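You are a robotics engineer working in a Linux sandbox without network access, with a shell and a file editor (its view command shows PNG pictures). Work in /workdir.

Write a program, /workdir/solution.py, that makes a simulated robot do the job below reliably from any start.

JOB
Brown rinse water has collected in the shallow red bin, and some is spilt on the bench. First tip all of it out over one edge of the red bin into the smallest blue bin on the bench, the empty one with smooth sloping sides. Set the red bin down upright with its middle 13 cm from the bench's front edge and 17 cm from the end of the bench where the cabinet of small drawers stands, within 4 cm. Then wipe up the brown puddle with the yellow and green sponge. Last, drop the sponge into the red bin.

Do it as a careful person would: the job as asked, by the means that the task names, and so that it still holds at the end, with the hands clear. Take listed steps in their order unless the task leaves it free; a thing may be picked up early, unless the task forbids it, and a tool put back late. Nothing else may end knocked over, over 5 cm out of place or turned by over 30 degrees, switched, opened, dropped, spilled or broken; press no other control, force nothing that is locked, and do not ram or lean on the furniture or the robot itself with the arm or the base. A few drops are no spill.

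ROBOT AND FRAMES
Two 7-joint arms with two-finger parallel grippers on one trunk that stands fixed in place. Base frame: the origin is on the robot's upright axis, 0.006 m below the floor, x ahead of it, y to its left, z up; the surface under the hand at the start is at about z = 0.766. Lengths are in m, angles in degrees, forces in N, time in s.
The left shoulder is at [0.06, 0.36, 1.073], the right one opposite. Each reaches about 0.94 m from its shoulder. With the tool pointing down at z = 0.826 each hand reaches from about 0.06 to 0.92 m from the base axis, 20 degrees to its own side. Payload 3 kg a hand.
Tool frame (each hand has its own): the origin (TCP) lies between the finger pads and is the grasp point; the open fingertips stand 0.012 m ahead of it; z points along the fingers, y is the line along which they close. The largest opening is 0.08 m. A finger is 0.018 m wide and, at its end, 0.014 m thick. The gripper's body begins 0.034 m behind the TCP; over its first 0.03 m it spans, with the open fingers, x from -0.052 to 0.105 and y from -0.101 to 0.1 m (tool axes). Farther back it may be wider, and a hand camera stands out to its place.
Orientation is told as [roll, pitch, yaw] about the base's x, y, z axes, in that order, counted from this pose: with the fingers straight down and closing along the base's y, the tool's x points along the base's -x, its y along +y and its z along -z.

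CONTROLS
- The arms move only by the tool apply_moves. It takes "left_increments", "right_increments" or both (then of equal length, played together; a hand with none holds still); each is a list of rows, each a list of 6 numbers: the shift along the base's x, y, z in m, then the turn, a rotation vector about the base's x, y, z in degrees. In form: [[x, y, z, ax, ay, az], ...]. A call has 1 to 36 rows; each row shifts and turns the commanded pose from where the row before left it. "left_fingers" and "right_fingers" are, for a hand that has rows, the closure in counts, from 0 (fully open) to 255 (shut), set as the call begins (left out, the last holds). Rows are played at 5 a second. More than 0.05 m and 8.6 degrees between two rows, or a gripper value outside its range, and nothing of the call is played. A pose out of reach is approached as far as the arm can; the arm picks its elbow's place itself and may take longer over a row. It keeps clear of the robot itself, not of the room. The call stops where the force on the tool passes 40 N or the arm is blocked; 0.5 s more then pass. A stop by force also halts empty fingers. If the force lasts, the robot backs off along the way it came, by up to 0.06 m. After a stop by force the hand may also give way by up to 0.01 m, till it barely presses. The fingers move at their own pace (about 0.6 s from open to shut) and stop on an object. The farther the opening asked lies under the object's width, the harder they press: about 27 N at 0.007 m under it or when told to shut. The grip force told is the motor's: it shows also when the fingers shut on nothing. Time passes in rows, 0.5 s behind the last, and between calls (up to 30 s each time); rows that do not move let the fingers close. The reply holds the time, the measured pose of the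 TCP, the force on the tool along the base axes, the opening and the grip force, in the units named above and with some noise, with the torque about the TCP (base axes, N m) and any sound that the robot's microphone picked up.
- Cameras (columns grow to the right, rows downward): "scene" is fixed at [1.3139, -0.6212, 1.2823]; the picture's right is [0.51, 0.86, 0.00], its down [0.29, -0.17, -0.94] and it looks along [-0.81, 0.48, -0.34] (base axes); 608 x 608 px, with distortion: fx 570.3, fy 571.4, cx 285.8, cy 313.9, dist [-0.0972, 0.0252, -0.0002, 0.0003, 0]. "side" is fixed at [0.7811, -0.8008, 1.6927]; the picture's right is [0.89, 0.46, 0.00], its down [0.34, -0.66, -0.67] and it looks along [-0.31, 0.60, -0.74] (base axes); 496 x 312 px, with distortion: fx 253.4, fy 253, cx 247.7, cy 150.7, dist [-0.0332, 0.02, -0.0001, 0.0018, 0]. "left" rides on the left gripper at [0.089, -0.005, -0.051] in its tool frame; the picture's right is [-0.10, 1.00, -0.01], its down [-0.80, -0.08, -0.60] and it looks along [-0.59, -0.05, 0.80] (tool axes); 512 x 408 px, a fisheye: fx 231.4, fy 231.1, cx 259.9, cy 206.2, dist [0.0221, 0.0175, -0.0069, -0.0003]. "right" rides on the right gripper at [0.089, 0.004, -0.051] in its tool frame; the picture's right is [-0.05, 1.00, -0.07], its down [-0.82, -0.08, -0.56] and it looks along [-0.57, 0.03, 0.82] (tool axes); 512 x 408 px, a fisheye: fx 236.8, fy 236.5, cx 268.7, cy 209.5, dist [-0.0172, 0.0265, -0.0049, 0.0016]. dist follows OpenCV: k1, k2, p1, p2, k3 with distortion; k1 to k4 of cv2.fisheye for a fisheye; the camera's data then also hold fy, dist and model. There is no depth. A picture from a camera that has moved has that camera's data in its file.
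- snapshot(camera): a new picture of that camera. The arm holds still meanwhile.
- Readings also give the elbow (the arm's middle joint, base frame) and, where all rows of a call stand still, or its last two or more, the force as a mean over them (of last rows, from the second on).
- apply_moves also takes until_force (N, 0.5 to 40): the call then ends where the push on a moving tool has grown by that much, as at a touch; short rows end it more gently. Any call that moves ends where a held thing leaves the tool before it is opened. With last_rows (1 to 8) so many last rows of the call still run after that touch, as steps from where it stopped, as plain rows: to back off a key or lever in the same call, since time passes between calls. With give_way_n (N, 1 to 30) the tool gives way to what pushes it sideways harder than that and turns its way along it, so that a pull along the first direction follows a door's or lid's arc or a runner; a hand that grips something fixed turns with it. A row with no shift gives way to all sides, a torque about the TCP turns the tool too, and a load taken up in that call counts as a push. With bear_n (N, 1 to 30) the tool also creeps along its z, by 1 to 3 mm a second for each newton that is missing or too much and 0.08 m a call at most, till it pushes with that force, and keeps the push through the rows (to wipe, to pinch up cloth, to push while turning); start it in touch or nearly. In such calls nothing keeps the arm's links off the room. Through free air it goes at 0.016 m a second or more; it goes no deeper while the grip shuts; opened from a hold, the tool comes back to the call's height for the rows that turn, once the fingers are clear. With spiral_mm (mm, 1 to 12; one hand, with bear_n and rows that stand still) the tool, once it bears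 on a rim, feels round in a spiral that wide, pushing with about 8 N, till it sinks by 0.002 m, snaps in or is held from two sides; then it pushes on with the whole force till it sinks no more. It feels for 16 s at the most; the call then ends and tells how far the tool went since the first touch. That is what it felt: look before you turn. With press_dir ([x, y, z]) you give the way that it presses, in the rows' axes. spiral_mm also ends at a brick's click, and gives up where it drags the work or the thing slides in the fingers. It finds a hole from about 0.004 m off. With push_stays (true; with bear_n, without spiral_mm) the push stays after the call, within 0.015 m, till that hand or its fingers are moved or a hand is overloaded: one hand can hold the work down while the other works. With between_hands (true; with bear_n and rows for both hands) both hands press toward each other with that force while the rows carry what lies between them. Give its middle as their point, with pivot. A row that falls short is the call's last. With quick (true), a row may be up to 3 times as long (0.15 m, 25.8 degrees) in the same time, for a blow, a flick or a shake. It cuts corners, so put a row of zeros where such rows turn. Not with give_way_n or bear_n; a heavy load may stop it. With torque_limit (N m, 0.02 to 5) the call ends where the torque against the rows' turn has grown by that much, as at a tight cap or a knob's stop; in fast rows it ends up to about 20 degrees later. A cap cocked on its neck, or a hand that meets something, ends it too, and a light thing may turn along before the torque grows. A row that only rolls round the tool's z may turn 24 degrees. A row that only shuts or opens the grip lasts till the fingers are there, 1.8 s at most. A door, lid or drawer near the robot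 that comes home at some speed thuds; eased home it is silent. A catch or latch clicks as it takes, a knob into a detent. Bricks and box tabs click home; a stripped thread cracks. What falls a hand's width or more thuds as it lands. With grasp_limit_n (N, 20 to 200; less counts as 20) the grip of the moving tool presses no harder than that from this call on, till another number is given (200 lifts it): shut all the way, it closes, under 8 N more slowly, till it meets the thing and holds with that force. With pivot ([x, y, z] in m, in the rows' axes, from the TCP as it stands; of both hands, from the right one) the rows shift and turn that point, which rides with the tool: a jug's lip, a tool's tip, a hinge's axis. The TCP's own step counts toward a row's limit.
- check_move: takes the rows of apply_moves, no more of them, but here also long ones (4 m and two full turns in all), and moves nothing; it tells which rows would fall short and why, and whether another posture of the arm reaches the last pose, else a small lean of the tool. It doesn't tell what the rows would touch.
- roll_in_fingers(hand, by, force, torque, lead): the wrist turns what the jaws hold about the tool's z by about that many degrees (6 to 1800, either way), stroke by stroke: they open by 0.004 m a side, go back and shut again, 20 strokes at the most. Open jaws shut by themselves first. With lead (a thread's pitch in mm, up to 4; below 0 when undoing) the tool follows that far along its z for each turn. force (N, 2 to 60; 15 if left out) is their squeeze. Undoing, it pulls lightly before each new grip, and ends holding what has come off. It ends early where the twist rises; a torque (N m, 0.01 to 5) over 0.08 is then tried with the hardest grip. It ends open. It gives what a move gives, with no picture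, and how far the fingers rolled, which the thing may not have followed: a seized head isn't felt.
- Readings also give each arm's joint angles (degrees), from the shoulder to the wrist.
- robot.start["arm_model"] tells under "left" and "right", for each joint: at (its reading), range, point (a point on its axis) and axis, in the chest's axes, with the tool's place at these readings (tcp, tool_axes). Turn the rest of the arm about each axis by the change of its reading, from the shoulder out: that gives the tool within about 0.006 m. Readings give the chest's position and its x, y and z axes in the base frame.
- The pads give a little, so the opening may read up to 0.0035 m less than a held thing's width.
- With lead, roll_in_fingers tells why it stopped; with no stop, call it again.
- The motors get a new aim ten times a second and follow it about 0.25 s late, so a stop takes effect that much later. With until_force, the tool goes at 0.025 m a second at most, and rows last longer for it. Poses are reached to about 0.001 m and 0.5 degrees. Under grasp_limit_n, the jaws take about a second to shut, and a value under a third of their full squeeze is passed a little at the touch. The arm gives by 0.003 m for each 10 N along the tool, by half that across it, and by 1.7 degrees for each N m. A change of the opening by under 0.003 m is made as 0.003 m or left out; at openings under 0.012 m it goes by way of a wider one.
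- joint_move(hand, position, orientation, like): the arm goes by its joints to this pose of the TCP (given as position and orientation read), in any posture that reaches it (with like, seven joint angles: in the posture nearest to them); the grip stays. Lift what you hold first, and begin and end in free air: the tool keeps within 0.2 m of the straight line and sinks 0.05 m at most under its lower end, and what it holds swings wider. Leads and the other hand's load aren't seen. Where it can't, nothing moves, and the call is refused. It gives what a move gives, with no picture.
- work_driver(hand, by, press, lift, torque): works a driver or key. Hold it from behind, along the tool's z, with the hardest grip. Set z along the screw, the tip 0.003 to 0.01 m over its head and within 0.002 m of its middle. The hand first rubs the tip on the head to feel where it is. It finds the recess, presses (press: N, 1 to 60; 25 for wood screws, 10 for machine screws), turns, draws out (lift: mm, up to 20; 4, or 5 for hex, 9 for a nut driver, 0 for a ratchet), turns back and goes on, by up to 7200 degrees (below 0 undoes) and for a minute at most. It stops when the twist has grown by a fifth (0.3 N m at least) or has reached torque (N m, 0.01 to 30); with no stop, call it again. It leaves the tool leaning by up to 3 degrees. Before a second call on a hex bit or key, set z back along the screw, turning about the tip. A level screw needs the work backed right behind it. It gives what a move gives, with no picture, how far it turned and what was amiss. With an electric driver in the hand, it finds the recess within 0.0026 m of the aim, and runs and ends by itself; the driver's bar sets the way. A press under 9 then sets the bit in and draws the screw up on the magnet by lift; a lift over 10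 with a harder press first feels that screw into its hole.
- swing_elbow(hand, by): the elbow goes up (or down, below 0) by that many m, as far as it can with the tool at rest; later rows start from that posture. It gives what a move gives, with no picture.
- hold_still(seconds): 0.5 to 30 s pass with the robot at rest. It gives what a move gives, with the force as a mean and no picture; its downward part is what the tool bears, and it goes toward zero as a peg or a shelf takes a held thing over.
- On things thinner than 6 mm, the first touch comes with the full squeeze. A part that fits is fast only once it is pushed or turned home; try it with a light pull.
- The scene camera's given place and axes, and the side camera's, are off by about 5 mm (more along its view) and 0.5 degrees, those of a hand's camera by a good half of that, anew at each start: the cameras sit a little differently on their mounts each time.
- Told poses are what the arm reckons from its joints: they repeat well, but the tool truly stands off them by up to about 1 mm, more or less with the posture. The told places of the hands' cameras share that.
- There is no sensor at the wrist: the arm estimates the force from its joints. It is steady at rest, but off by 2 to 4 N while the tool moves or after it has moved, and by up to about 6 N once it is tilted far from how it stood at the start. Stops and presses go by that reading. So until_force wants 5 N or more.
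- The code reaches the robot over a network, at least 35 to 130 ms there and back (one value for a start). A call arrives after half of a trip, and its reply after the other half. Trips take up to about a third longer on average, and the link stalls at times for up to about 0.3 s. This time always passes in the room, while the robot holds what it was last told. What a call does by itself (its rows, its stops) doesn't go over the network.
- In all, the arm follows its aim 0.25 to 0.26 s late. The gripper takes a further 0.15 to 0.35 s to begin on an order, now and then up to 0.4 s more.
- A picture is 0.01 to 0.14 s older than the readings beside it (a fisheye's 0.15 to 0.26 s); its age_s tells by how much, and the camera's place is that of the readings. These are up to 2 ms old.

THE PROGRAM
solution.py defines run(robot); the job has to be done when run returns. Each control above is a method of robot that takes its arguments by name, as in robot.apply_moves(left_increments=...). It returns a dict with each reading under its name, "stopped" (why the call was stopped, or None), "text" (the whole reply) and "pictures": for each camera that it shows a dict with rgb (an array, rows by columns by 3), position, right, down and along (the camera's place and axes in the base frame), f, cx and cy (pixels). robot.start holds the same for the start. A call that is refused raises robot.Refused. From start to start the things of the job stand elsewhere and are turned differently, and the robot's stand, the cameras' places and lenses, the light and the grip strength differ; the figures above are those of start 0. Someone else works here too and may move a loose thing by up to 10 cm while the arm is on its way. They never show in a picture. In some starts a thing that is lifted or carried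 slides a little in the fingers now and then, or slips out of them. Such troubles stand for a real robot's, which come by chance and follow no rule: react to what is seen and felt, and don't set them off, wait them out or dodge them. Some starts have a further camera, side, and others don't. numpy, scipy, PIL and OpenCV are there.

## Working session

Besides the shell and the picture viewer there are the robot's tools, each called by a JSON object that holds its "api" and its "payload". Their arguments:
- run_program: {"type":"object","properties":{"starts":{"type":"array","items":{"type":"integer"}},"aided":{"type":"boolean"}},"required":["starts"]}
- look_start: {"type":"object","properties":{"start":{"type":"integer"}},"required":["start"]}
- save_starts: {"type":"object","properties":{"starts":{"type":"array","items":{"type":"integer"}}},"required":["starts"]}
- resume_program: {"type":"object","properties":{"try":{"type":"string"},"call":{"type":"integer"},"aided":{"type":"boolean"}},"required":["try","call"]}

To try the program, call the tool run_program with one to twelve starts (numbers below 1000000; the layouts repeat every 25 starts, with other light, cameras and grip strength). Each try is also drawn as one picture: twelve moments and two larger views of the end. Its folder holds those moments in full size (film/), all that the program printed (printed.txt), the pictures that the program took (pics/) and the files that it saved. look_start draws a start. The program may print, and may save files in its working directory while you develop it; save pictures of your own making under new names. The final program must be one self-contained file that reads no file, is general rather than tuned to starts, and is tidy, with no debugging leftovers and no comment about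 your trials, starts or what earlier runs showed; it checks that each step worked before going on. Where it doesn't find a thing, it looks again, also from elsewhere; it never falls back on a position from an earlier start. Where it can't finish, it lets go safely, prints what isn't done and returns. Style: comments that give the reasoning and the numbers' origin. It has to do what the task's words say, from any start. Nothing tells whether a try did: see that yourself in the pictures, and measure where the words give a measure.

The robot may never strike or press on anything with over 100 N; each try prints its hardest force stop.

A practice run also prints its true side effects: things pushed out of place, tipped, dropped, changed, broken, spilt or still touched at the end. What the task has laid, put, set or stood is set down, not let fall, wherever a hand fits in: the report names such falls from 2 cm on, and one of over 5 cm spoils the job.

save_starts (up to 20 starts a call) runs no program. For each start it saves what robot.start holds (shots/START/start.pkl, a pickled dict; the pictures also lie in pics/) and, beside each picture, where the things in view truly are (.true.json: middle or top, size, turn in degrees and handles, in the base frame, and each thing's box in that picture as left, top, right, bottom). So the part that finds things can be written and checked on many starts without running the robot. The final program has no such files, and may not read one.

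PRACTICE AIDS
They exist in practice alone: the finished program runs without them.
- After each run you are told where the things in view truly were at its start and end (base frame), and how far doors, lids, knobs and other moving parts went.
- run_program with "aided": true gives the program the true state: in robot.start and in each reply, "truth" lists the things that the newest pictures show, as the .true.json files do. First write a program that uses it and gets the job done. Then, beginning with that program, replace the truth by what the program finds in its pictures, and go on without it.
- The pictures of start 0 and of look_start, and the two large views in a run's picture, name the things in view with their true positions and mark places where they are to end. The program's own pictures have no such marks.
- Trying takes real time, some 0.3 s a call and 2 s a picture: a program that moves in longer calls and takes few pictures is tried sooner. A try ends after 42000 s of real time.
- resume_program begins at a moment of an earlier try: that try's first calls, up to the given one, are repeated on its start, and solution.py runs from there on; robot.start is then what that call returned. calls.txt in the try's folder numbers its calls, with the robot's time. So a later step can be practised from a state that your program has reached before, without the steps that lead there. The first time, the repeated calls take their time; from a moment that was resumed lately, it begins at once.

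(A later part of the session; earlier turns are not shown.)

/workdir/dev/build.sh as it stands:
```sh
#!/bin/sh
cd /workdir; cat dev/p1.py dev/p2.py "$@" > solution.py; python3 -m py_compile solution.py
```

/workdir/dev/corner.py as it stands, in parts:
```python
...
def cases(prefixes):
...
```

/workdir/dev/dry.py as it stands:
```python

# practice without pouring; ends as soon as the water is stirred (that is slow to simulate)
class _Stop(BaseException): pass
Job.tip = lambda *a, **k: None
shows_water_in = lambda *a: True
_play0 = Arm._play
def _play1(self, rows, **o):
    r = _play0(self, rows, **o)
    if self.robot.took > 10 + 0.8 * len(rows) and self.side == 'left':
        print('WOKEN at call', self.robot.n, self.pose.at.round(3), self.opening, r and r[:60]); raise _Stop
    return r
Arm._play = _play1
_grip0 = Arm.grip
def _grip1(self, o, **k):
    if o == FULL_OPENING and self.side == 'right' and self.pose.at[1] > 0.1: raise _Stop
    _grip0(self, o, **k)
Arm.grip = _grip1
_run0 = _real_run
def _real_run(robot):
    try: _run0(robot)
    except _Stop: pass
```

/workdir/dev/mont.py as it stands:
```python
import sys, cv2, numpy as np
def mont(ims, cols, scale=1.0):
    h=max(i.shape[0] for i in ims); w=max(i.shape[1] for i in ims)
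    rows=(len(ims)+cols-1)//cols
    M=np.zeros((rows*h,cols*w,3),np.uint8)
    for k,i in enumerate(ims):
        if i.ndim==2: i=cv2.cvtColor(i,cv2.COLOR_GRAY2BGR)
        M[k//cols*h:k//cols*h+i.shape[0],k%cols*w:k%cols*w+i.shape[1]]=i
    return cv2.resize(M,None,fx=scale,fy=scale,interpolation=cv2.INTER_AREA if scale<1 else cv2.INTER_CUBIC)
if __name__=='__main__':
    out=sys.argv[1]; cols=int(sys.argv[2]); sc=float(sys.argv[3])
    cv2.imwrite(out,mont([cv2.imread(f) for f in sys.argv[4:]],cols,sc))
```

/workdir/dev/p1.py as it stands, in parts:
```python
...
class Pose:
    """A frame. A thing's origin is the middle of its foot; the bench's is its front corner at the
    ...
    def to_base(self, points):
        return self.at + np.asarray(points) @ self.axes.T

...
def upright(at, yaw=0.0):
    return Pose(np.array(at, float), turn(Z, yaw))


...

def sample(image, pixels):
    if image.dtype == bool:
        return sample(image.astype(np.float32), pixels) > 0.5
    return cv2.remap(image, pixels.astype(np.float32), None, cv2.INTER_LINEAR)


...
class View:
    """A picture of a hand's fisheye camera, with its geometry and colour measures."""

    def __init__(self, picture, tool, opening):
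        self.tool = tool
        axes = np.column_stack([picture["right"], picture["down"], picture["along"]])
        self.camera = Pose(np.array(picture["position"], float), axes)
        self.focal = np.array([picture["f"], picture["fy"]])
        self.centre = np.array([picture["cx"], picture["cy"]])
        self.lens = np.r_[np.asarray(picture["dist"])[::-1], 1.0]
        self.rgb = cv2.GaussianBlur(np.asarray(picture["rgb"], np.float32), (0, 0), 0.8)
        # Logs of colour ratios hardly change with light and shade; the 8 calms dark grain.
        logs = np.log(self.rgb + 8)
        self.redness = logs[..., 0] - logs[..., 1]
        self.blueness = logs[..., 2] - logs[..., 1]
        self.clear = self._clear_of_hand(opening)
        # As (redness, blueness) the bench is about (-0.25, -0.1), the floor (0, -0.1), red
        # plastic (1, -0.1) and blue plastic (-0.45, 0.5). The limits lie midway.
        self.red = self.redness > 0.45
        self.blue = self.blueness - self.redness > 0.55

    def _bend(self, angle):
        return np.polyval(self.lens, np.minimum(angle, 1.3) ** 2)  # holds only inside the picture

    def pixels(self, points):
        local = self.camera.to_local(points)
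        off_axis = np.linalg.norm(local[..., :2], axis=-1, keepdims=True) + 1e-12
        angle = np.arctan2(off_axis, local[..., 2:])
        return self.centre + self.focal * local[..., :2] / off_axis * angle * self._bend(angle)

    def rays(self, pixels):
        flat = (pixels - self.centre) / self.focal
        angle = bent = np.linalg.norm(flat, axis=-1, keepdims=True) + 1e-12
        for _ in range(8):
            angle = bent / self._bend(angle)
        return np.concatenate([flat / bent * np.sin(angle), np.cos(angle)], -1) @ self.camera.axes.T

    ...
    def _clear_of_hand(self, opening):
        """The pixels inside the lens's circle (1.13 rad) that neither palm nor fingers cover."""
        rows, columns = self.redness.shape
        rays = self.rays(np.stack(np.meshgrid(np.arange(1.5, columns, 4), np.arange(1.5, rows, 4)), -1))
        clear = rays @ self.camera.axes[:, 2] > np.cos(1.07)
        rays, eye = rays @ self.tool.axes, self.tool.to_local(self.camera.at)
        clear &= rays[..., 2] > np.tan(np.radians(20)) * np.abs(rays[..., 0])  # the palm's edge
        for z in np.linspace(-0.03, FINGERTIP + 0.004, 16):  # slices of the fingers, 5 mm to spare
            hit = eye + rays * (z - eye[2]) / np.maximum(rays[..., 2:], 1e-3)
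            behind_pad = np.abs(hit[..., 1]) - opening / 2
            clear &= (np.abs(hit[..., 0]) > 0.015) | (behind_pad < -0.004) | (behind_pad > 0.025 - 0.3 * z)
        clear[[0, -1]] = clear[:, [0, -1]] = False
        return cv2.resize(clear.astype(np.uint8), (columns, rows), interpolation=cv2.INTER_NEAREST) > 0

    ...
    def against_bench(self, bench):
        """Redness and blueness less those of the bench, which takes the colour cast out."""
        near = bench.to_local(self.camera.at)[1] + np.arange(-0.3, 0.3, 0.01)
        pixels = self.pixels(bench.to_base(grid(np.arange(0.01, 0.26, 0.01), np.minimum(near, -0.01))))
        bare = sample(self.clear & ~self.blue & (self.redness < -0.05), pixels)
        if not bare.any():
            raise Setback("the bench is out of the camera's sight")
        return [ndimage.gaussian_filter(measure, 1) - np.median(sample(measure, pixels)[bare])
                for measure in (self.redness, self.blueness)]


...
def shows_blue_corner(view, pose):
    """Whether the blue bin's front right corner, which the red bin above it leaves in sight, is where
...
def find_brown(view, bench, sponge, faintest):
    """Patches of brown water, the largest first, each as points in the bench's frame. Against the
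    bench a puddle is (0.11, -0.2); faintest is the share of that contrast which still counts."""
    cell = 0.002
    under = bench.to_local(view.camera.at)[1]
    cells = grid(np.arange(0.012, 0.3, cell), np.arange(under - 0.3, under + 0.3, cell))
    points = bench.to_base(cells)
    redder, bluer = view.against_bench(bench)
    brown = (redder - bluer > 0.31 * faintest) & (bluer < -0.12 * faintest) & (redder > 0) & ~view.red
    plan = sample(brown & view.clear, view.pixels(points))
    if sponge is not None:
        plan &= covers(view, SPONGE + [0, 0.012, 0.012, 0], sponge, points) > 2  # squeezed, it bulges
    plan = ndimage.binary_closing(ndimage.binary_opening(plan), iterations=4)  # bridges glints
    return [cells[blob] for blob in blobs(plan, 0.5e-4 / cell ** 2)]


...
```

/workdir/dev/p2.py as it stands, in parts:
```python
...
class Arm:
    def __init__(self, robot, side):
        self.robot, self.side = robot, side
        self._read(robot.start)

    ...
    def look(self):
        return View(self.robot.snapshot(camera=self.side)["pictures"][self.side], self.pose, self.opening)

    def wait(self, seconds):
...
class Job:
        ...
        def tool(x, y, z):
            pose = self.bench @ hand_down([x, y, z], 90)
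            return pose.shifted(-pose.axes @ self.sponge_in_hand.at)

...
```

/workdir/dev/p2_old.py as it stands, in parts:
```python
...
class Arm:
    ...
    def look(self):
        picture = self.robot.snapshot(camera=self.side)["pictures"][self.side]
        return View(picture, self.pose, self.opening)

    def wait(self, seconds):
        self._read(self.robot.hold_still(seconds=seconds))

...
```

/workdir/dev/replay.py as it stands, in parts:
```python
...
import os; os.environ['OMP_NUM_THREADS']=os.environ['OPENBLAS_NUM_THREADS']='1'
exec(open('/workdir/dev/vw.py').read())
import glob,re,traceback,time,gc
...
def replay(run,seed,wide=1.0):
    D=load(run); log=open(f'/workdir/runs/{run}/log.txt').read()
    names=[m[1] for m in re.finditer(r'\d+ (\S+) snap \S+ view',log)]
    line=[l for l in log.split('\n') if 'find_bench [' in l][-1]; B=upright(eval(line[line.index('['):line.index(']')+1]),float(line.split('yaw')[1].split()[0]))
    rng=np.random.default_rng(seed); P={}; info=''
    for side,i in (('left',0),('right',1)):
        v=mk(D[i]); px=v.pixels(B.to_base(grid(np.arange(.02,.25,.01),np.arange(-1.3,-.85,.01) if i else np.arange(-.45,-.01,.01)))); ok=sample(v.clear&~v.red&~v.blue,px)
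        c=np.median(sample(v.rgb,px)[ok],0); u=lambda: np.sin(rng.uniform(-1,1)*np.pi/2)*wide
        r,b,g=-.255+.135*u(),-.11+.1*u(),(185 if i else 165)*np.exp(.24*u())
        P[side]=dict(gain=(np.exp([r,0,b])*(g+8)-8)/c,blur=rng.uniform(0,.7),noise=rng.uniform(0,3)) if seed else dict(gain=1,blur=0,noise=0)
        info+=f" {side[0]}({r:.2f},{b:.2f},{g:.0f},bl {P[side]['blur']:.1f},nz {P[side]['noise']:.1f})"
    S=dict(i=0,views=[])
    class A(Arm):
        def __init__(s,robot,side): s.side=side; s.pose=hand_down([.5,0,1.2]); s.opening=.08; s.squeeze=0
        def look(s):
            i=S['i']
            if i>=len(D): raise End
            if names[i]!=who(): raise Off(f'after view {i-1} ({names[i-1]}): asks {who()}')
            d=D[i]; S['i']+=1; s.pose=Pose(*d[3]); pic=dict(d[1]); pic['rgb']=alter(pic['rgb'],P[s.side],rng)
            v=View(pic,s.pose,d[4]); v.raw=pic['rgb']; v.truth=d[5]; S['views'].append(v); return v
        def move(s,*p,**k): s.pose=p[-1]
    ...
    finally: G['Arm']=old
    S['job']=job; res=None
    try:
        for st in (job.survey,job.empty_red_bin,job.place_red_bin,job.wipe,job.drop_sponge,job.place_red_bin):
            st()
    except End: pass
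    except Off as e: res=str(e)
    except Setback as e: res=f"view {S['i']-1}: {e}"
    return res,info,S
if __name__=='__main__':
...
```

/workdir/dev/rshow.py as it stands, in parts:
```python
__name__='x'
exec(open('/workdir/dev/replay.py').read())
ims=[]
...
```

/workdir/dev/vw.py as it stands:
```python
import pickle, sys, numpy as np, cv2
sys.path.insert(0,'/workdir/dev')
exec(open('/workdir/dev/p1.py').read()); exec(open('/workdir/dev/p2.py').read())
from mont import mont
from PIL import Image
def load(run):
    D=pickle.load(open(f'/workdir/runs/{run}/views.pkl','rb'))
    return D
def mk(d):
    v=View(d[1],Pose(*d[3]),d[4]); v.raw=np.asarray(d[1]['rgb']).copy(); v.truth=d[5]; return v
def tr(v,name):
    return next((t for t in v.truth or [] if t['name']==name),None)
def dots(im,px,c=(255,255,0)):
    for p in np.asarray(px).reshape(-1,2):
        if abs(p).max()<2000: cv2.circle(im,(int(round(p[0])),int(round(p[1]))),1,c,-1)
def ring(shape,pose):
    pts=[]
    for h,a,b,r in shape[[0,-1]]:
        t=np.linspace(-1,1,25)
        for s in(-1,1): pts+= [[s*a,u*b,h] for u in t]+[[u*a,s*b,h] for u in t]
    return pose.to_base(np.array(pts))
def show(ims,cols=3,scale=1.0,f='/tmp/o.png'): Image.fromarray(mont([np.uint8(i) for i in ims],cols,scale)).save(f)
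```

View /tmp/o.png

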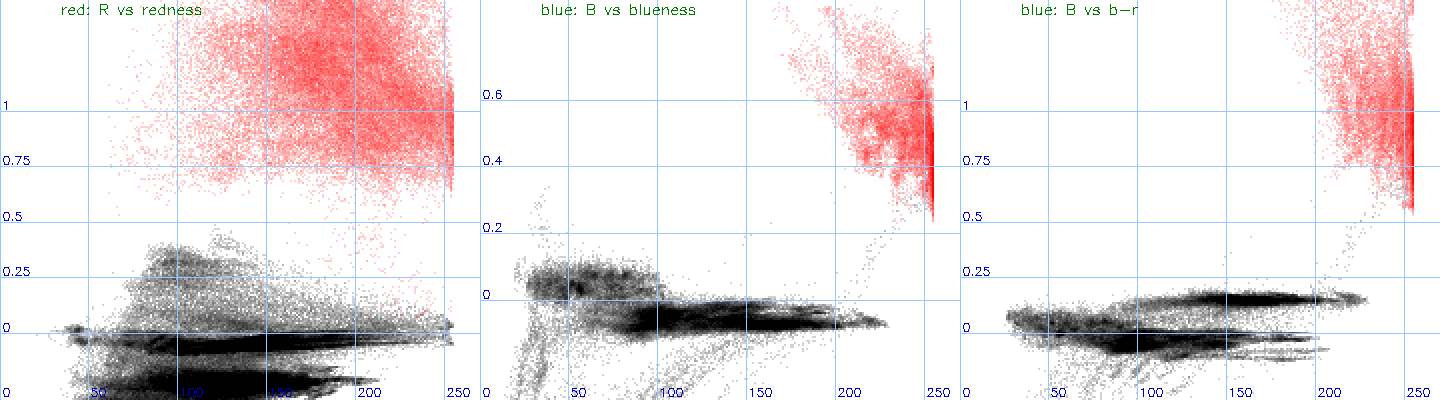

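```bash
cd /workdir; python3 - <<'E'
p=open('dev/p1.py').read()
p=p.replace('''    """A picture of a hand's fisheye camera, with its geometry and colour measures."""

    def __init__(self, picture, tool, opening):''','''    """A picture of a hand's fisheye camera, with its geometry and colour measures. Unless the camera's
    colour cast is given, it is measured in this picture, which then has to show much of the bench."""

    def __init__(self, picture, tool, opening, cast=None):''')
a=p.index("        # Logs of colour ratios"); b=p.index("    def _bend")
p=p[:a]+'''        self.clear = self._clear_of_hand(opening)
        # Logs of colour ratios hardly change with light and shade; the 8 calms dark grain.
        logs = np.log(self.rgb + 8)
        tints = logs[..., [0, 2]] - logs[..., [1]]
        self.cast = self._colour_cast(tints) if cast is None else cast
        self.redness, self.blueness = cv2.split(tints - self.cast)
        # As (redness, blueness) the floor is about (0, -0.1), red plastic (1, -0.1) and blue plastic
        # (-0.45, 0.5). Sheen makes the plastic paler, while what lies in its shade takes on up to half
        # its colour. So the limit falls with the brightness.
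        limit = 0.7 - 0.35 * self.rgb.max(-1) / 255
        self.red = self.redness > limit
        self.blue = self.blueness - self.redness > limit

    def _colour_cast(self, tints):
        """By how much the greenest sixth of the well exposed pixels, the bench, is off its usual tint."""
        green = self.rgb[..., 1]
        tints = tints[self.clear & (tints[..., 1] < 0.15) & (green > 60) & (green < 250)]
        greenest = tints[np.argsort(tints.sum(1))[:len(tints) // 6]]
        return np.float32(np.median(greenest, axis=0) - BENCH_TINT)

'''+p[b:]
p=p.replace('''def sample(image, pixels):''','''BENCH_TINT = (-0.25, -0.1)  # its redness and blueness in white light


def sample(image, pixels):''')
p=p.replace('"""Redness and blueness less those of the bench, which takes the colour cast out."""','"""Redness and blueness less those of the bench close by, for faint contrasts."""')
open('dev/p1.py','w').write(p)
p=open('dev/p2.py').read()
p=p.replace('''        return View(self.robot.snapshot(camera=self.side)["pictures"][self.side], self.pose, self.opening)
''','''        picture = self.robot.snapshot(camera=self.side)["pictures"][self.side]
        view = View(picture, self.pose, self.opening, self.colour_cast)
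        self.colour_cast = view.cast
        return view
''')
p=p.replace('''        self.robot, self.side = robot, side
''','''        self.robot, self.side, self.colour_cast = robot, side, None
''')
open('dev/p2.py','w').write(p)
p=open('dev/vw.py').read()
p=p.replace("    return D\n","    for d in D[:2]: CAST[d[2]]=View(d[1],Pose(*d[3]),d[4]).cast\n    return D\n").replace("def load(run):","CAST={}\ndef load(run):").replace("v=View(d[1],Pose(*d[3]),d[4]); v.raw","v=View(d[1],Pose(*d[3]),d[4],CAST.get(d[2])); v.raw")
open('dev/vw.py','w').write(p)
p=open('dev/replay.py').read()
p=p.replace("s.opening=.08; s.squeeze=0\n","s.opening=.08; s.squeeze=0; s.cast=None\n").replace("v=View(pic,s.pose,d[4]);","v=View(pic,s.pose,d[4],s.cast); s.cast=v.cast;")
p=p.replace("r,b,g=-.255+.135*u(),-.11+.1*u(),(185 if i else 165)*np.exp(.24*u())","r,b,g=-.25+.14*u(),-.09+.13*u(),min(126*np.exp(.25*u())/v.rgb[v.clear].mean()*c[1],235)")
p=p.replace("    return res,info,S","""    if not res:
        t=next(t for d in D for t in d[5] or [] if t['name']=='packing bench front'); T=upright(t['top'],t['yaw']+90)@upright([-.13,.975,0]); g=[.13,-.17,0]
        if np.linalg.norm((job.bench.to_base(g)-B.to_base(g)))>.006: res='bench off '+str((job.bench.to_base(g)-T.to_base(g)).round(3))
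    return res,info,S""")
open('dev/replay.py','w').write(p)
E
cat > dev/stress.sh <<'E'
#!/bin/sh
cd /workdir; a=$1; n=$2; shift; shift
timeout 560 python3 dev/replay.py $a $((a+n)) "$@" > /tmp/r1.txt 2>&1 &
timeout 560 python3 dev/replay.py $((a+n)) $((a+2*n)) "$@" > /tmp/r2.txt 2>&1; wait
cat /tmp/r[12].txt | wc -l; grep -hv " ok " /tmp/r[12].txt | sed 's/after view//; s/asks.* l(/l(/' | sort -k5,5 -k1,1 | cut -c1-170 | head -50
E
sh dev/stress.sh 0 14 025 030 031 032
```

```text
20
                                                                                   ~~~~~~^^^^^^^^
                                                                                   ~~~~~~^^^^^^^^
    D=load(run); log=open(f'/workdir/runs/{run}/log.txt').read()
    D=load(run); log=open(f'/workdir/runs/{run}/log.txt').read()
  File "/workdir/dev/replay.py", line 15, in replay
  File "/workdir/dev/replay.py", line 15, in replay
  File "/workdir/dev/replay.py", line 61, in <module>
  File "/workdir/dev/replay.py", line 61, in <module>
  File "<string>", line 158, in __init__
  File "<string>", line 158, in __init__
  File "<string>", line 200, in _clear_of_hand
  File "<string>", line 200, in _clear_of_hand
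  File "<string>", line 9, in load
  File "<string>", line 9, in load
Traceback (most recent call last):
Traceback (most recent call last):
AttributeError: 'View' object has no attribute 'redness'
AttributeError: 'View' object has no attribute 'redness'
    t=time.time(); sd=seed and seed*1000000+int(run.split('start')[1]); res,info,S=replay(run,sd)
    t=time.time(); sd=seed and seed*1000000+int(run.split('start')[1]); res,info,S=replay(run,sd)
```

```bash
cd /workdir; sed -i 's/rows, columns = self.redness.shape/rows, columns, _ = self.rgb.shape/' dev/p1.py; sh dev/stress.sh 0 14 025 030 031 032
```

```text
504
025_start85 11000085 FAIL  19 (wipe>look_at_puddle>look_for_brown): l(-0.24,-0.02,138,bl 0.7,nz 0.3) r(-0.14,0.04,204,bl 0.1,nz 0.1) 20 2
```

```bash
cd /workdir; python3 - <<'E'
p=open('dev/replay.py').read()
p=p.replace("            v=View(pic,s.pose,d[4],s.cast);","            if s.cast is None: s.cast=View(pic,s.pose,d[4]).cast+np.float32(np.random.default_rng(seed+i).uniform(-.06,.06,2)*(seed>0))\n            v=View(pic,s.pose,d[4],s.cast);")
open('dev/replay.py','w').write(p)
E
sh dev/stress.sh 30 20 025 030 031 032; cat > /tmp/m.py <<'E'
__name__='x'
exec(open('/workdir/dev/replay.py').read())
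res,info,S=replay('025_start85',11000085); v=S['views'][-1]; j=S['job']
print(res,[(len(p),p.mean(0).round(3)) for p in find_brown(v,j.bench,v.tool@j.sponge_in_hand,.25)],j.puddle.mean(0))
E
python3 /tmp/m.py
```

```text
630
025_start132 32000132 FAIL  19 (wipe>look_at_puddle>look_for_brown): l(-0.31,-0.04,187,bl 0.2,nz 2.6) r(-0.28,0.04,220,bl 0.1,nz 0.6) 20 2
after view 19 (wipe>look_at_puddle>look_for_brown): asks wipe>look_at_puddle>look_for_brown [(15, array([ 0.072, -0.927,  0.   ]))] [ 0.08064201 -0.9011405   0.        ]
```

```bash
cd /workdir; cat > /tmp/m.py <<'E'
__name__='x'
exec(open('/workdir/dev/replay.py').read())
ims=[]
for a in (('025_start85',11000085),('025_start132',32000132)):
    res,info,S=replay(*a); v=S['views'][-1]; j=S['job']; im=v.raw.copy()
    for p in find_brown(v,j.bench,v.tool@j.sponge_in_hand,.25):
        px=v.pixels(j.bench.to_base(p)); dots(im,px,(255,0,0)); r,b=v.against_bench(j.bench); print(len(p),sample(r,px[None]).mean(),sample(b,px[None]).mean(),sample(v.rgb,px[None]).mean((0,1)))
    ims+=[v.raw[60:330,110:410],im[60:330,110:410]]
show(ims,4)
E
python3 /tmp/m.py
```

```text
15 0.17090605 -0.03255139 [254.3318  254.8356  254.97612]
35 0.15097149 -0.035066877 [217.92831 252.71423 253.2226 ]
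23 0.2997375 -0.035040993 [254.66335 254.7556  254.9196 ]
13 0.13669302 -0.043249413 [ 85.26754  100.67748   99.618034]
```

View /tmp/o.png

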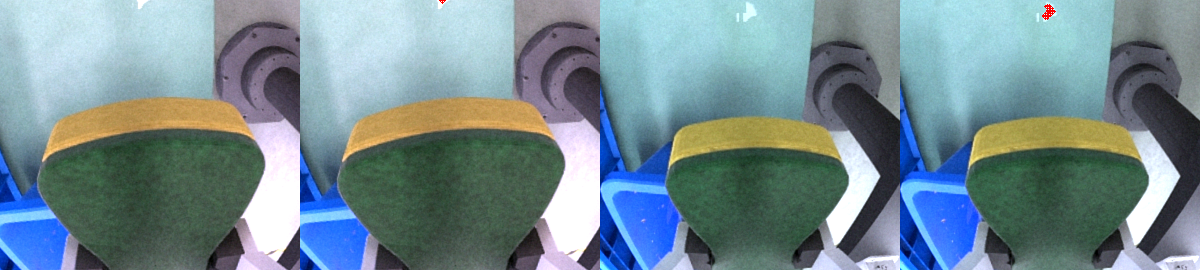

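```bash
cd /workdir; python3 - <<'E'
p=open('dev/p1.py').read()
p=p.replace('''    plan = sample(brown & view.clear, view.pixels(points))
''','''    plan = sample(brown & view.clear & (view.rgb[..., 2] < 240), view.pixels(points))  # a glint has no hue
''')
open('dev/p1.py','w').write(p)
E
python3 - <<'E'
__name__='x'
exec(open('/workdir/dev/replay.py').read())
for a in (('025_start85',11000085),('025_start132',32000132)): print(replay(*a)[0])
exec(open('/workdir/dev/corner.py').read())
R=[]
for run,v,P in cases(['032','031','030','025']):
    R.append([shows_blue_corner(v,P@upright([x,y,0])) for x,y in ((0,0),(.01,0),(-.01,0),(0,.01),(0,-.01),(.03,0),(-.03,0),(0,.04),(0,-.04),(.05,0),(.1,0),(0,.1),(.07,.07))])
print(np.mean(R,0).round(2))
E
sh dev/build.sh dev/dbg.py dev/dry.py
```

```text
None
None
[1.   1.   1.   1.   1.   0.05 0.9  0.   0.19 0.   0.   0.   0.  ]
```

{"api": "run_program", "payload": {"starts": [151,50037,900006,1009,154,175,4032,1005,4028,181,285,900002], "aided": true}}

```text
start 151: the program ran to its end; ended at 136 s after 74 calls; force stops 0; side effects: sponge is still touched; picture: runs/033_start151/film.png
truly, at the start (base frame, m): red reject bin middle [0.546, 0.387, 0.798], turned -94.0 degrees; small blue parts bin middle [0.543, -0.071, 0.826], turned -93.0 degrees; packing bench front top [0.515, -0.412, 0.761], turned -95.0 degrees; sponge middle [0.454, -0.496, 0.777]; tare key middle [0.725, 0.271, 0.825], slid to -0.0 (shut 0.0, open 0.002); scale power key middle [0.722, 0.225, 0.825], slid to -0.0 (shut 0.0, open 0.002)
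truly, at the end (base frame, m): red reject bin middle [0.564, 0.388, 0.798], turned -94.0 degrees; small blue parts bin middle [0.543, -0.071, 0.826], turned -93.0 degrees; packing bench front top [0.515, -0.412, 0.761], turned -95.0 degrees; sponge middle [0.557, 0.316, 0.857]; tare key middle [0.725, 0.271, 0.825], slid to -0.0 (shut 0.0, open 0.002); scale power key middle [0.722, 0.225, 0.825], slid to -0.0 (shut 0.0, open 0.002); parts scale middle [0.829, 0.315, 0.806], turned -93.0 degrees; steel shaft middle [0.875, 0.025, 0.779], turned -9.0 degrees; steel shaft middle [0.865, 0.003, 0.779], turned -3.0 degrees
truly, parts that move: tare key slides from 0 (shut) to 2 (open) mm: -0 at the start, -0 to -0 on the way, -0 at the end; scale power key slides from 0 (shut) to 2 (open) mm: -0 at the start, -0 to -0 on the way, -0 at the end

start 50037: the program ran to its end; ended at 129 s after 74 calls; force stops 0; side effects: sponge is still touched; picture: runs/033_start50037/film.png
truly, at the start (base frame, m): red reject bin middle [0.576, 0.392, 0.789], turned 83.0 degrees; small blue parts bin middle [0.534, -0.039, 0.817], turned -90.0 degrees; packing bench front top [0.522, -0.39, 0.752], turned -92.0 degrees; sponge middle [0.56, -0.467, 0.768]; tare key middle [0.75, 0.354, 0.816], slid to -0.0 (shut 0.0, open 0.002); scale power key middle [0.742, 0.309, 0.816], slid to -0.0 (shut 0.0, open 0.002); blue shaft crate middle [0.851, -0.075, 0.832], turned -92.0 degrees
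truly, at the end (base frame, m): red reject bin middle [0.54, 0.412, 0.789], turned 88.0 degrees; small blue parts bin middle [0.534, -0.039, 0.817], turned -90.0 degrees; packing bench front top [0.522, -0.39, 0.752], turned -92.0 degrees; sponge middle [0.537, 0.343, 0.849]; scale power key middle [0.742, 0.309, 0.816], slid to -0.0 (shut 0.0, open 0.002); tare key middle [0.75, 0.354, 0.816], slid to -0.0 (shut 0.0, open 0.002); parts scale middle [0.859, 0.385, 0.797], turned -100.0 degrees; steel shaft middle [0.859, 0.064, 0.77], turned -6.0 degrees; steel shaft middle [0.851, 0.042, 0.77], turned 0.0 degrees
truly, parts that move: tare key slides from 0 (shut) to 2 (open) mm: -0 at the start, -0 to -0 on the way, -0 at the end; scale power key slides from 0 (shut) to 2 (open) mm: -0 at the start, -0 to -0 on the way, -0 at the end

start 900006: the program ran to its end; ended at 128 s after 74 calls; force stops 0; side effects: sponge is still touched; picture: runs/033_start900006/film.png
truly, at the start (base frame, m): red reject bin middle [0.6, 0.359, 0.797], turned -89.0 degrees; small blue parts bin middle [0.587, -0.107, 0.824], turned -101.0 degrees; packing bench front top [0.55, -0.464, 0.759], turned -97.0 degrees; sponge middle [0.48, -0.585, 0.775]
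truly, at the end (base frame, m): red reject bin middle [0.631, 0.338, 0.797], turned -96.0 degrees; small blue parts bin middle [0.587, -0.107, 0.824], turned -101.0 degrees; packing bench front top [0.55, -0.464, 0.759], turned -97.0 degrees; sponge middle [0.62, 0.267, 0.856]; scale power key middle [0.788, 0.261, 0.823], slid to -0.0 (shut 0.0, open 0.002); tare key middle [0.809, 0.302, 0.823], slid to -0.0 (shut 0.0, open 0.002); parts scale middle [0.923, 0.299, 0.804], turned -117.0 degrees; steel shaft middle [0.924, -0.039, 0.778], turned -11.0 degrees
truly, parts that move: tare key slides from 0 (shut) to 2 (open) mm: -0 at the start, -0 to -0 on the way, -0 at the end; scale power key slides from 0 (shut) to 2 (open) mm: -0 at the start, -0 to -0 on the way, -0 at the end

start 1009: the program ran to its end; ended at 132 s after 74 calls; force stops 0; side effects: sponge is still touched; picture: runs/033_start1009/film.png
truly, at the start (base frame, m): red reject bin middle [0.563, 0.344, 0.795], turned 110.0 degrees; small blue parts bin middle [0.581, -0.071, 0.823], turned -90.0 degrees; packing bench front top [0.563, -0.428, 0.758], turned -93.0 degrees; sponge middle [0.594, -0.538, 0.774]; tare key middle [0.77, 0.264, 0.822], slid to -0.0 (shut 0.0, open 0.002); scale power key middle [0.78, 0.219, 0.822], slid to -0.0 (shut 0.0, open 0.002)
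truly, at the end (base frame, m): red reject bin middle [0.602, 0.373, 0.795], turned 86.0 degrees; small blue parts bin middle [0.581, -0.071, 0.823], turned -90.0 degrees; packing bench front top [0.563, -0.428, 0.758], turned -93.0 degrees; sponge middle [0.6, 0.299, 0.855]; tare key middle [0.77, 0.264, 0.822], slid to -0.0 (shut 0.0, open 0.002); scale power key middle [0.78, 0.219, 0.822], slid to -0.0 (shut 0.0, open 0.002); parts scale middle [0.859, 0.335, 0.803], turned -77.0 degrees; steel shaft middle [0.91, 0.018, 0.776], turned -8.0 degrees; steel shaft middle [0.902, -0.004, 0.776], turned -1.0 degrees; steel shaft middle [0.9, -0.021, 0.776], turned -6.0 degrees
truly, parts that move: tare key slides from 0 (shut) to 2 (open) mm: -0 at the start, -0 to -0 on the way, -0 at the end; scale power key slides from 0 (shut) to 2 (open) mm: -0 at the start, -0 to -0 on the way, -0 at the end

start 154: the program ran to its end; ended at 131 s after 73 calls; force stops 0; side effects: sponge is still touched; picture: runs/033_start154/film.png
truly, at the start (base frame, m): red reject bin middle [0.562, 0.344, 0.799], turned -60.0 degrees; small blue parts bin middle [0.542, -0.114, 0.826], turned -98.0 degrees; packing bench front top [0.514, -0.468, 0.762], turned -95.0 degrees; sponge middle [0.607, -0.419, 0.778]; tare key middle [0.776, 0.225, 0.826], slid to -0.0 (shut 0.0, open 0.002); scale power key middle [0.774, 0.179, 0.826], slid to -0.0 (shut 0.0, open 0.002)
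truly, at the end (base frame, m): red reject bin middle [0.586, 0.335, 0.799], turned -96.0 degrees; small blue parts bin middle [0.542, -0.114, 0.826], turned -98.0 degrees; packing bench front top [0.514, -0.468, 0.762], turned -95.0 degrees; sponge middle [0.584, 0.259, 0.852]; tare key middle [0.776, 0.225, 0.826], slid to -0.0 (shut 0.0, open 0.002); scale power key middle [0.774, 0.179, 0.826], slid to -0.0 (shut 0.0, open 0.002); parts scale middle [0.881, 0.27, 0.806], turned -93.0 degrees; steel shaft middle [0.877, -0.034, 0.78], turned -10.0 degrees; steel shaft middle [0.868, -0.056, 0.78], turned -4.0 degrees; steel shaft middle [0.865, -0.073, 0.78], turned -8.0 degrees; steel shaft middle [0.854, -0.092, 0.789], turned 1.0 degrees
truly, parts that move: tare key slides from 0 (shut) to 2 (open) mm: -0 at the start, -0 to -0 on the way, -0 at the end; scale power key slides from 0 (shut) to 2 (open) mm: -0 at the start, -0 to -0 on the way, -0 at the end

start 175: the program ran to its end; ended at 129 s after 73 calls; force stops 0; side effects: sponge is still touched; picture: runs/033_start175/film.png
truly, at the start (base frame, m): red reject bin middle [0.555, 0.256, 0.807], turned 95.0 degrees; small blue parts bin middle [0.551, -0.086, 0.835], turned -92.0 degrees; packing bench front top [0.542, -0.449, 0.77], turned -93.0 degrees; sponge middle [0.619, -0.518, 0.786]; scale power key middle [0.733, 0.195, 0.834], slid to -0.0 (shut 0.0, open 0.002); tare key middle [0.733, 0.241, 0.834], slid to -0.0 (shut 0.0, open 0.002)
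truly, at the end (base frame, m): red reject bin middle [0.569, 0.351, 0.807], turned 87.0 degrees; small blue parts bin middle [0.551, -0.086, 0.835], turned -92.0 degrees; packing bench front top [0.542, -0.449, 0.77], turned -93.0 degrees; sponge middle [0.565, 0.277, 0.86]; tare key middle [0.733, 0.241, 0.834], slid to -0.0 (shut 0.0, open 0.002); scale power key middle [0.733, 0.195, 0.834], slid to -0.0 (shut 0.0, open 0.002); parts scale middle [0.836, 0.29, 0.815], turned -91.0 degrees; steel shaft middle [0.885, 0.001, 0.788], turned -7.0 degrees; steel shaft middle [0.876, -0.021, 0.788], turned -1.0 degrees
truly, parts that move: scale power key slides from 0 (shut) to 2 (open) mm: -0 at the start, -0 to -0 on the way, -0 at the end; tare key slides from 0 (shut) to 2 (open) mm: -0 at the start, -0 to -0 on the way, -0 at the end

start 4032: the program ran to its end; ended at 131 s after 74 calls; force stops 0; side effects: sponge is still touched; picture: runs/033_start4032/film.png
truly, at the start (base frame, m): red reject bin middle [0.493, 0.32, 0.805], turned -110.0 degrees; small blue parts bin middle [0.542, -0.029, 0.833], turned -91.0 degrees; packing bench front top [0.558, -0.378, 0.768], turned -87.0 degrees; sponge middle [0.493, -0.455, 0.784]; scale power key middle [0.719, 0.288, 0.832], slid to -0.0 (shut 0.0, open 0.002); tare key middle [0.721, 0.334, 0.832], slid to -0.0 (shut 0.0, open 0.002)
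truly, at the end (base frame, m): red reject bin middle [0.508, 0.422, 0.805], turned -87.0 degrees; small blue parts bin middle [0.542, -0.029, 0.833], turned -91.0 degrees; packing bench front top [0.558, -0.378, 0.768], turned -87.0 degrees; sponge middle [0.512, 0.35, 0.865]; tare key middle [0.721, 0.334, 0.832], slid to -0.0 (shut 0.0, open 0.002); scale power key middle [0.719, 0.288, 0.832], slid to -0.0 (shut 0.0, open 0.002); parts scale middle [0.825, 0.379, 0.813], turned -93.0 degrees; steel shaft middle [0.856, 0.103, 0.786], turned -2.0 degrees; steel shaft middle [0.85, 0.08, 0.786], turned 5.0 degrees
truly, parts that move: scale power key slides from 0 (shut) to 2 (open) mm: -0 at the start, -0 to -0 on the way, -0 at the end; tare key slides from 0 (shut) to 2 (open) mm: -0 at the start, -0 to -0 on the way, -0 at the end

start 1005: the program ran to its end; ended at 45 s after 28 calls; force stops 0; side effects: sponge was laid on the spill, not wiped over it; picture: runs/033_start1005/film.png
truly, at the start (base frame, m): red reject bin middle [0.554, 0.392, 0.795], turned 118.0 degrees; small blue parts bin middle [0.561, -0.039, 0.823], turned -91.0 degrees; packing bench front top [0.546, -0.403, 0.758], turned -92.0 degrees; sponge middle [0.557, -0.58, 0.774]; ring gauge middle [0.678, -0.364, 0.765], turned -119.0 degrees
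truly, at the end (base frame, m): red reject bin middle [0.546, 0.388, 0.795], turned 118.0 degrees; small blue parts bin middle [0.561, -0.039, 0.823], turned -91.0 degrees; packing bench front top [0.546, -0.403, 0.758], turned -92.0 degrees; sponge middle [0.557, -0.58, 0.774]; tare key middle [0.782, 0.294, 0.822], slid to -0.0 (shut 0.0, open 0.002); scale power key middle [0.797, 0.251, 0.822], slid to -0.0 (shut 0.0, open 0.002); parts scale middle [0.862, 0.375, 0.803], turned -71.0 degrees
truly, parts that move: tare key slides from 0 (shut) to 2 (open) mm: -0 at the start, -0 to -0 on the way, -0 at the end; scale power key slides from 0 (shut) to 2 (open) mm: -0 at the start, -0 to -0 on the way, -0 at the end
WOKEN at call 28 [0.495 0.361 0.885] 0.0 ('stopped in row 9 (left hand): the held thing left the tool; the commanded pose is now the measured one', 8)

start 4028: the program ran to its end; ended at 132 s after 74 calls; force stops 0; side effects: sponge is still touched; picture: runs/033_start4028/film.png
truly, at the start (base frame, m): red reject bin middle [0.528, 0.437, 0.789], turned -75.0 degrees; small blue parts bin middle [0.524, 0.025, 0.817], turned -80.0 degrees; packing bench front top [0.574, -0.374, 0.752], turned -85.0 degrees; sponge middle [0.558, -0.536, 0.768]; tare key middle [0.702, 0.35, 0.816], slid to -0.0 (shut 0.0, open 0.002); scale power key middle [0.712, 0.305, 0.816], slid to -0.0 (shut 0.0, open 0.002)
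truly, at the end (base frame, m): red reject bin middle [0.488, 0.429, 0.789], turned -85.0 degrees; small blue parts bin middle [0.524, 0.025, 0.817], turned -80.0 degrees; packing bench front top [0.574, -0.374, 0.752], turned -85.0 degrees; sponge middle [0.497, 0.363, 0.85]; tare key middle [0.702, 0.35, 0.816], slid to -0.0 (shut 0.0, open 0.002); scale power key middle [0.712, 0.305, 0.816], slid to -0.0 (shut 0.0, open 0.002); parts scale middle [0.79, 0.422, 0.797], turned -77.0 degrees; steel shaft middle [0.851, 0.119, 0.77], turned 1.0 degrees; steel shaft middle [0.846, 0.096, 0.77], turned 7.0 degrees
truly, parts that move: tare key slides from 0 (shut) to 2 (open) mm: -0 at the start, -0 to -0 on the way, -0 at the end; scale power key slides from 0 (shut) to 2 (open) mm: -0 at the start, -0 to -0 on the way, -0 at the end

start 181: the program ran to its end; ended at 46 s after 28 calls; force stops 0; side effects: reject bin is still touched; sponge was laid on the spill, not wiped over it; picture: runs/033_start181/film.png
truly, at the start (base frame, m): red reject bin middle [0.6, 0.359, 0.807], turned -89.0 degrees; small blue parts bin middle [0.587, -0.107, 0.834], turned -101.0 degrees; packing bench front top [0.55, -0.464, 0.769], turned -97.0 degrees; sponge middle [0.48, -0.585, 0.785]
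truly, at the end (base frame, m): red reject bin middle [0.596, 0.359, 0.947], turned -88.0 degrees; small blue parts bin middle [0.587, -0.107, 0.834], turned -101.0 degrees; packing bench front top [0.55, -0.464, 0.769], turned -97.0 degrees; sponge middle [0.48, -0.585, 0.785]; scale power key middle [0.788, 0.261, 0.833], slid to -0.0 (shut 0.0, open 0.002); tare key middle [0.809, 0.302, 0.833], slid to -0.0 (shut 0.0, open 0.002); parts scale middle [0.923, 0.299, 0.814], turned -117.0 degrees
truly, parts that move: tare key slides from 0 (shut) to 2 (open) mm: -0 at the start, -0 to -0 on the way, -0 at the end; scale power key slides from 0 (shut) to 2 (open) mm: -0 at the start, -0 to -0 on the way, -0 at the end
WOKEN at call 28 [0.536 0.358 0.994] 0.0031 (None, 18)

start 285: the program ran to its end; ended at 127 s after 75 calls; force stops 0; side effects: sponge is still touched; picture: runs/033_start285/film.png
truly, at the start (base frame, m): red reject bin middle [0.593, 0.371, 0.799], turned 96.0 degrees; small blue parts bin middle [0.601, 0.008, 0.826], turned -79.0 degrees; packing bench front top [0.638, -0.346, 0.761], turned -85.0 degrees; sponge middle [0.713, -0.406, 0.778]
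truly, at the end (base frame, m): red reject bin middle [0.554, 0.457, 0.799], turned 95.0 degrees; small blue parts bin middle [0.601, 0.008, 0.826], turned -79.0 degrees; packing bench front top [0.638, -0.346, 0.761], turned -85.0 degrees; sponge middle [0.558, 0.386, 0.868]; scale power key middle [0.748, 0.376, 0.825], slid to -0.0 (shut 0.0, open 0.002); tare key middle [0.761, 0.42, 0.825], slid to -0.0 (shut 0.0, open 0.002); parts scale middle [0.873, 0.439, 0.806], turned -107.0 degrees
truly, parts that move: tare key slides from 0 (shut) to 2 (open) mm: -0 at the start, -0 to -0 on the way, -0 at the end; scale power key slides from 0 (shut) to 2 (open) mm: -0 at the start, -0 to -0 on the way, -0 at the end

start 900002: the program ran to its end; ended at 132 s after 75 calls; force stops 0; side effects: sponge is still touched; picture: runs/033_start900002/film.png
truly, at the start (base frame, m): red reject bin middle [0.621, 0.373, 0.793], turned 113.0 degrees; small blue parts bin middle [0.616, -0.058, 0.82], turned -95.0 degrees; packing bench front top [0.608, -0.42, 0.755], turned -92.0 degrees; sponge middle [0.603, -0.562, 0.772]
truly, at the end (base frame, m): red reject bin middle [0.623, 0.385, 0.793], turned 89.0 degrees; small blue parts bin middle [0.616, -0.058, 0.82], turned -95.0 degrees; packing bench front top [0.608, -0.42, 0.755], turned -92.0 degrees; sponge middle [0.622, 0.314, 0.86]; tare key middle [0.824, 0.267, 0.819], slid to -0.0 (shut 0.0, open 0.002); scale power key middle [0.834, 0.223, 0.819], slid to -0.0 (shut 0.0, open 0.002); parts scale middle [0.912, 0.339, 0.8], turned -77.0 degrees; steel shaft middle [0.944, 0.035, 0.774], turned -6.0 degrees; steel shaft middle [0.937, 0.013, 0.774], turned 0.0 degrees
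truly, parts that move: tare key slides from 0 (shut) to 2 (open) mm: -0 at the start, -0 to -0 on the way, -0 at the end; scale power key slides from 0 (shut) to 2 (open) mm: -0 at the start, -0 to -0 on the way, -0 at the end
```

```bash
cd /workdir && ls dev && cat dev/build.sh && wc -l dev/p1.py dev/p2.py && ls runs | tail -30
```

```text
build.sh
calib.py
clean_v1.py
corner.py
dbg.py
dry.py
e1.py
e2.py
e3.py
e4.py
e5.py
exp1.py
exp2.py
exp3.py
exp4.py
exp5.py
exp6.py
exp7.py
geo.py
inhand.py
kin.py
lib0.py
mont.py
p1.py
p2.py
p2_old.py
replay.py
resid.py
rshow.py
seat.py
stands.py
stress.sh
summ.py
t1.py
t2.py
t3.py
v1.py
vw.py
#!/bin/sh
cd /workdir; cat dev/p1.py dev/p2.py "$@" > solution.py; python3 -m py_compile solution.py
  547 dev/p1.py
  633 dev/p2.py
 1180 total
025_start128
025_start129
025_start131
025_start132
025_start136
025_start137
025_start84
025_start85
030_start128
030_start203
030_start253
030_start278
030_start353
031_start128
031_start303
032_start151
032_start156
032_start328
033_start1005
033_start1009
033_start151
033_start154
033_start175
033_start181
033_start285
033_start4028
033_start4032
033_start50037
033_start900002
033_start900006
```

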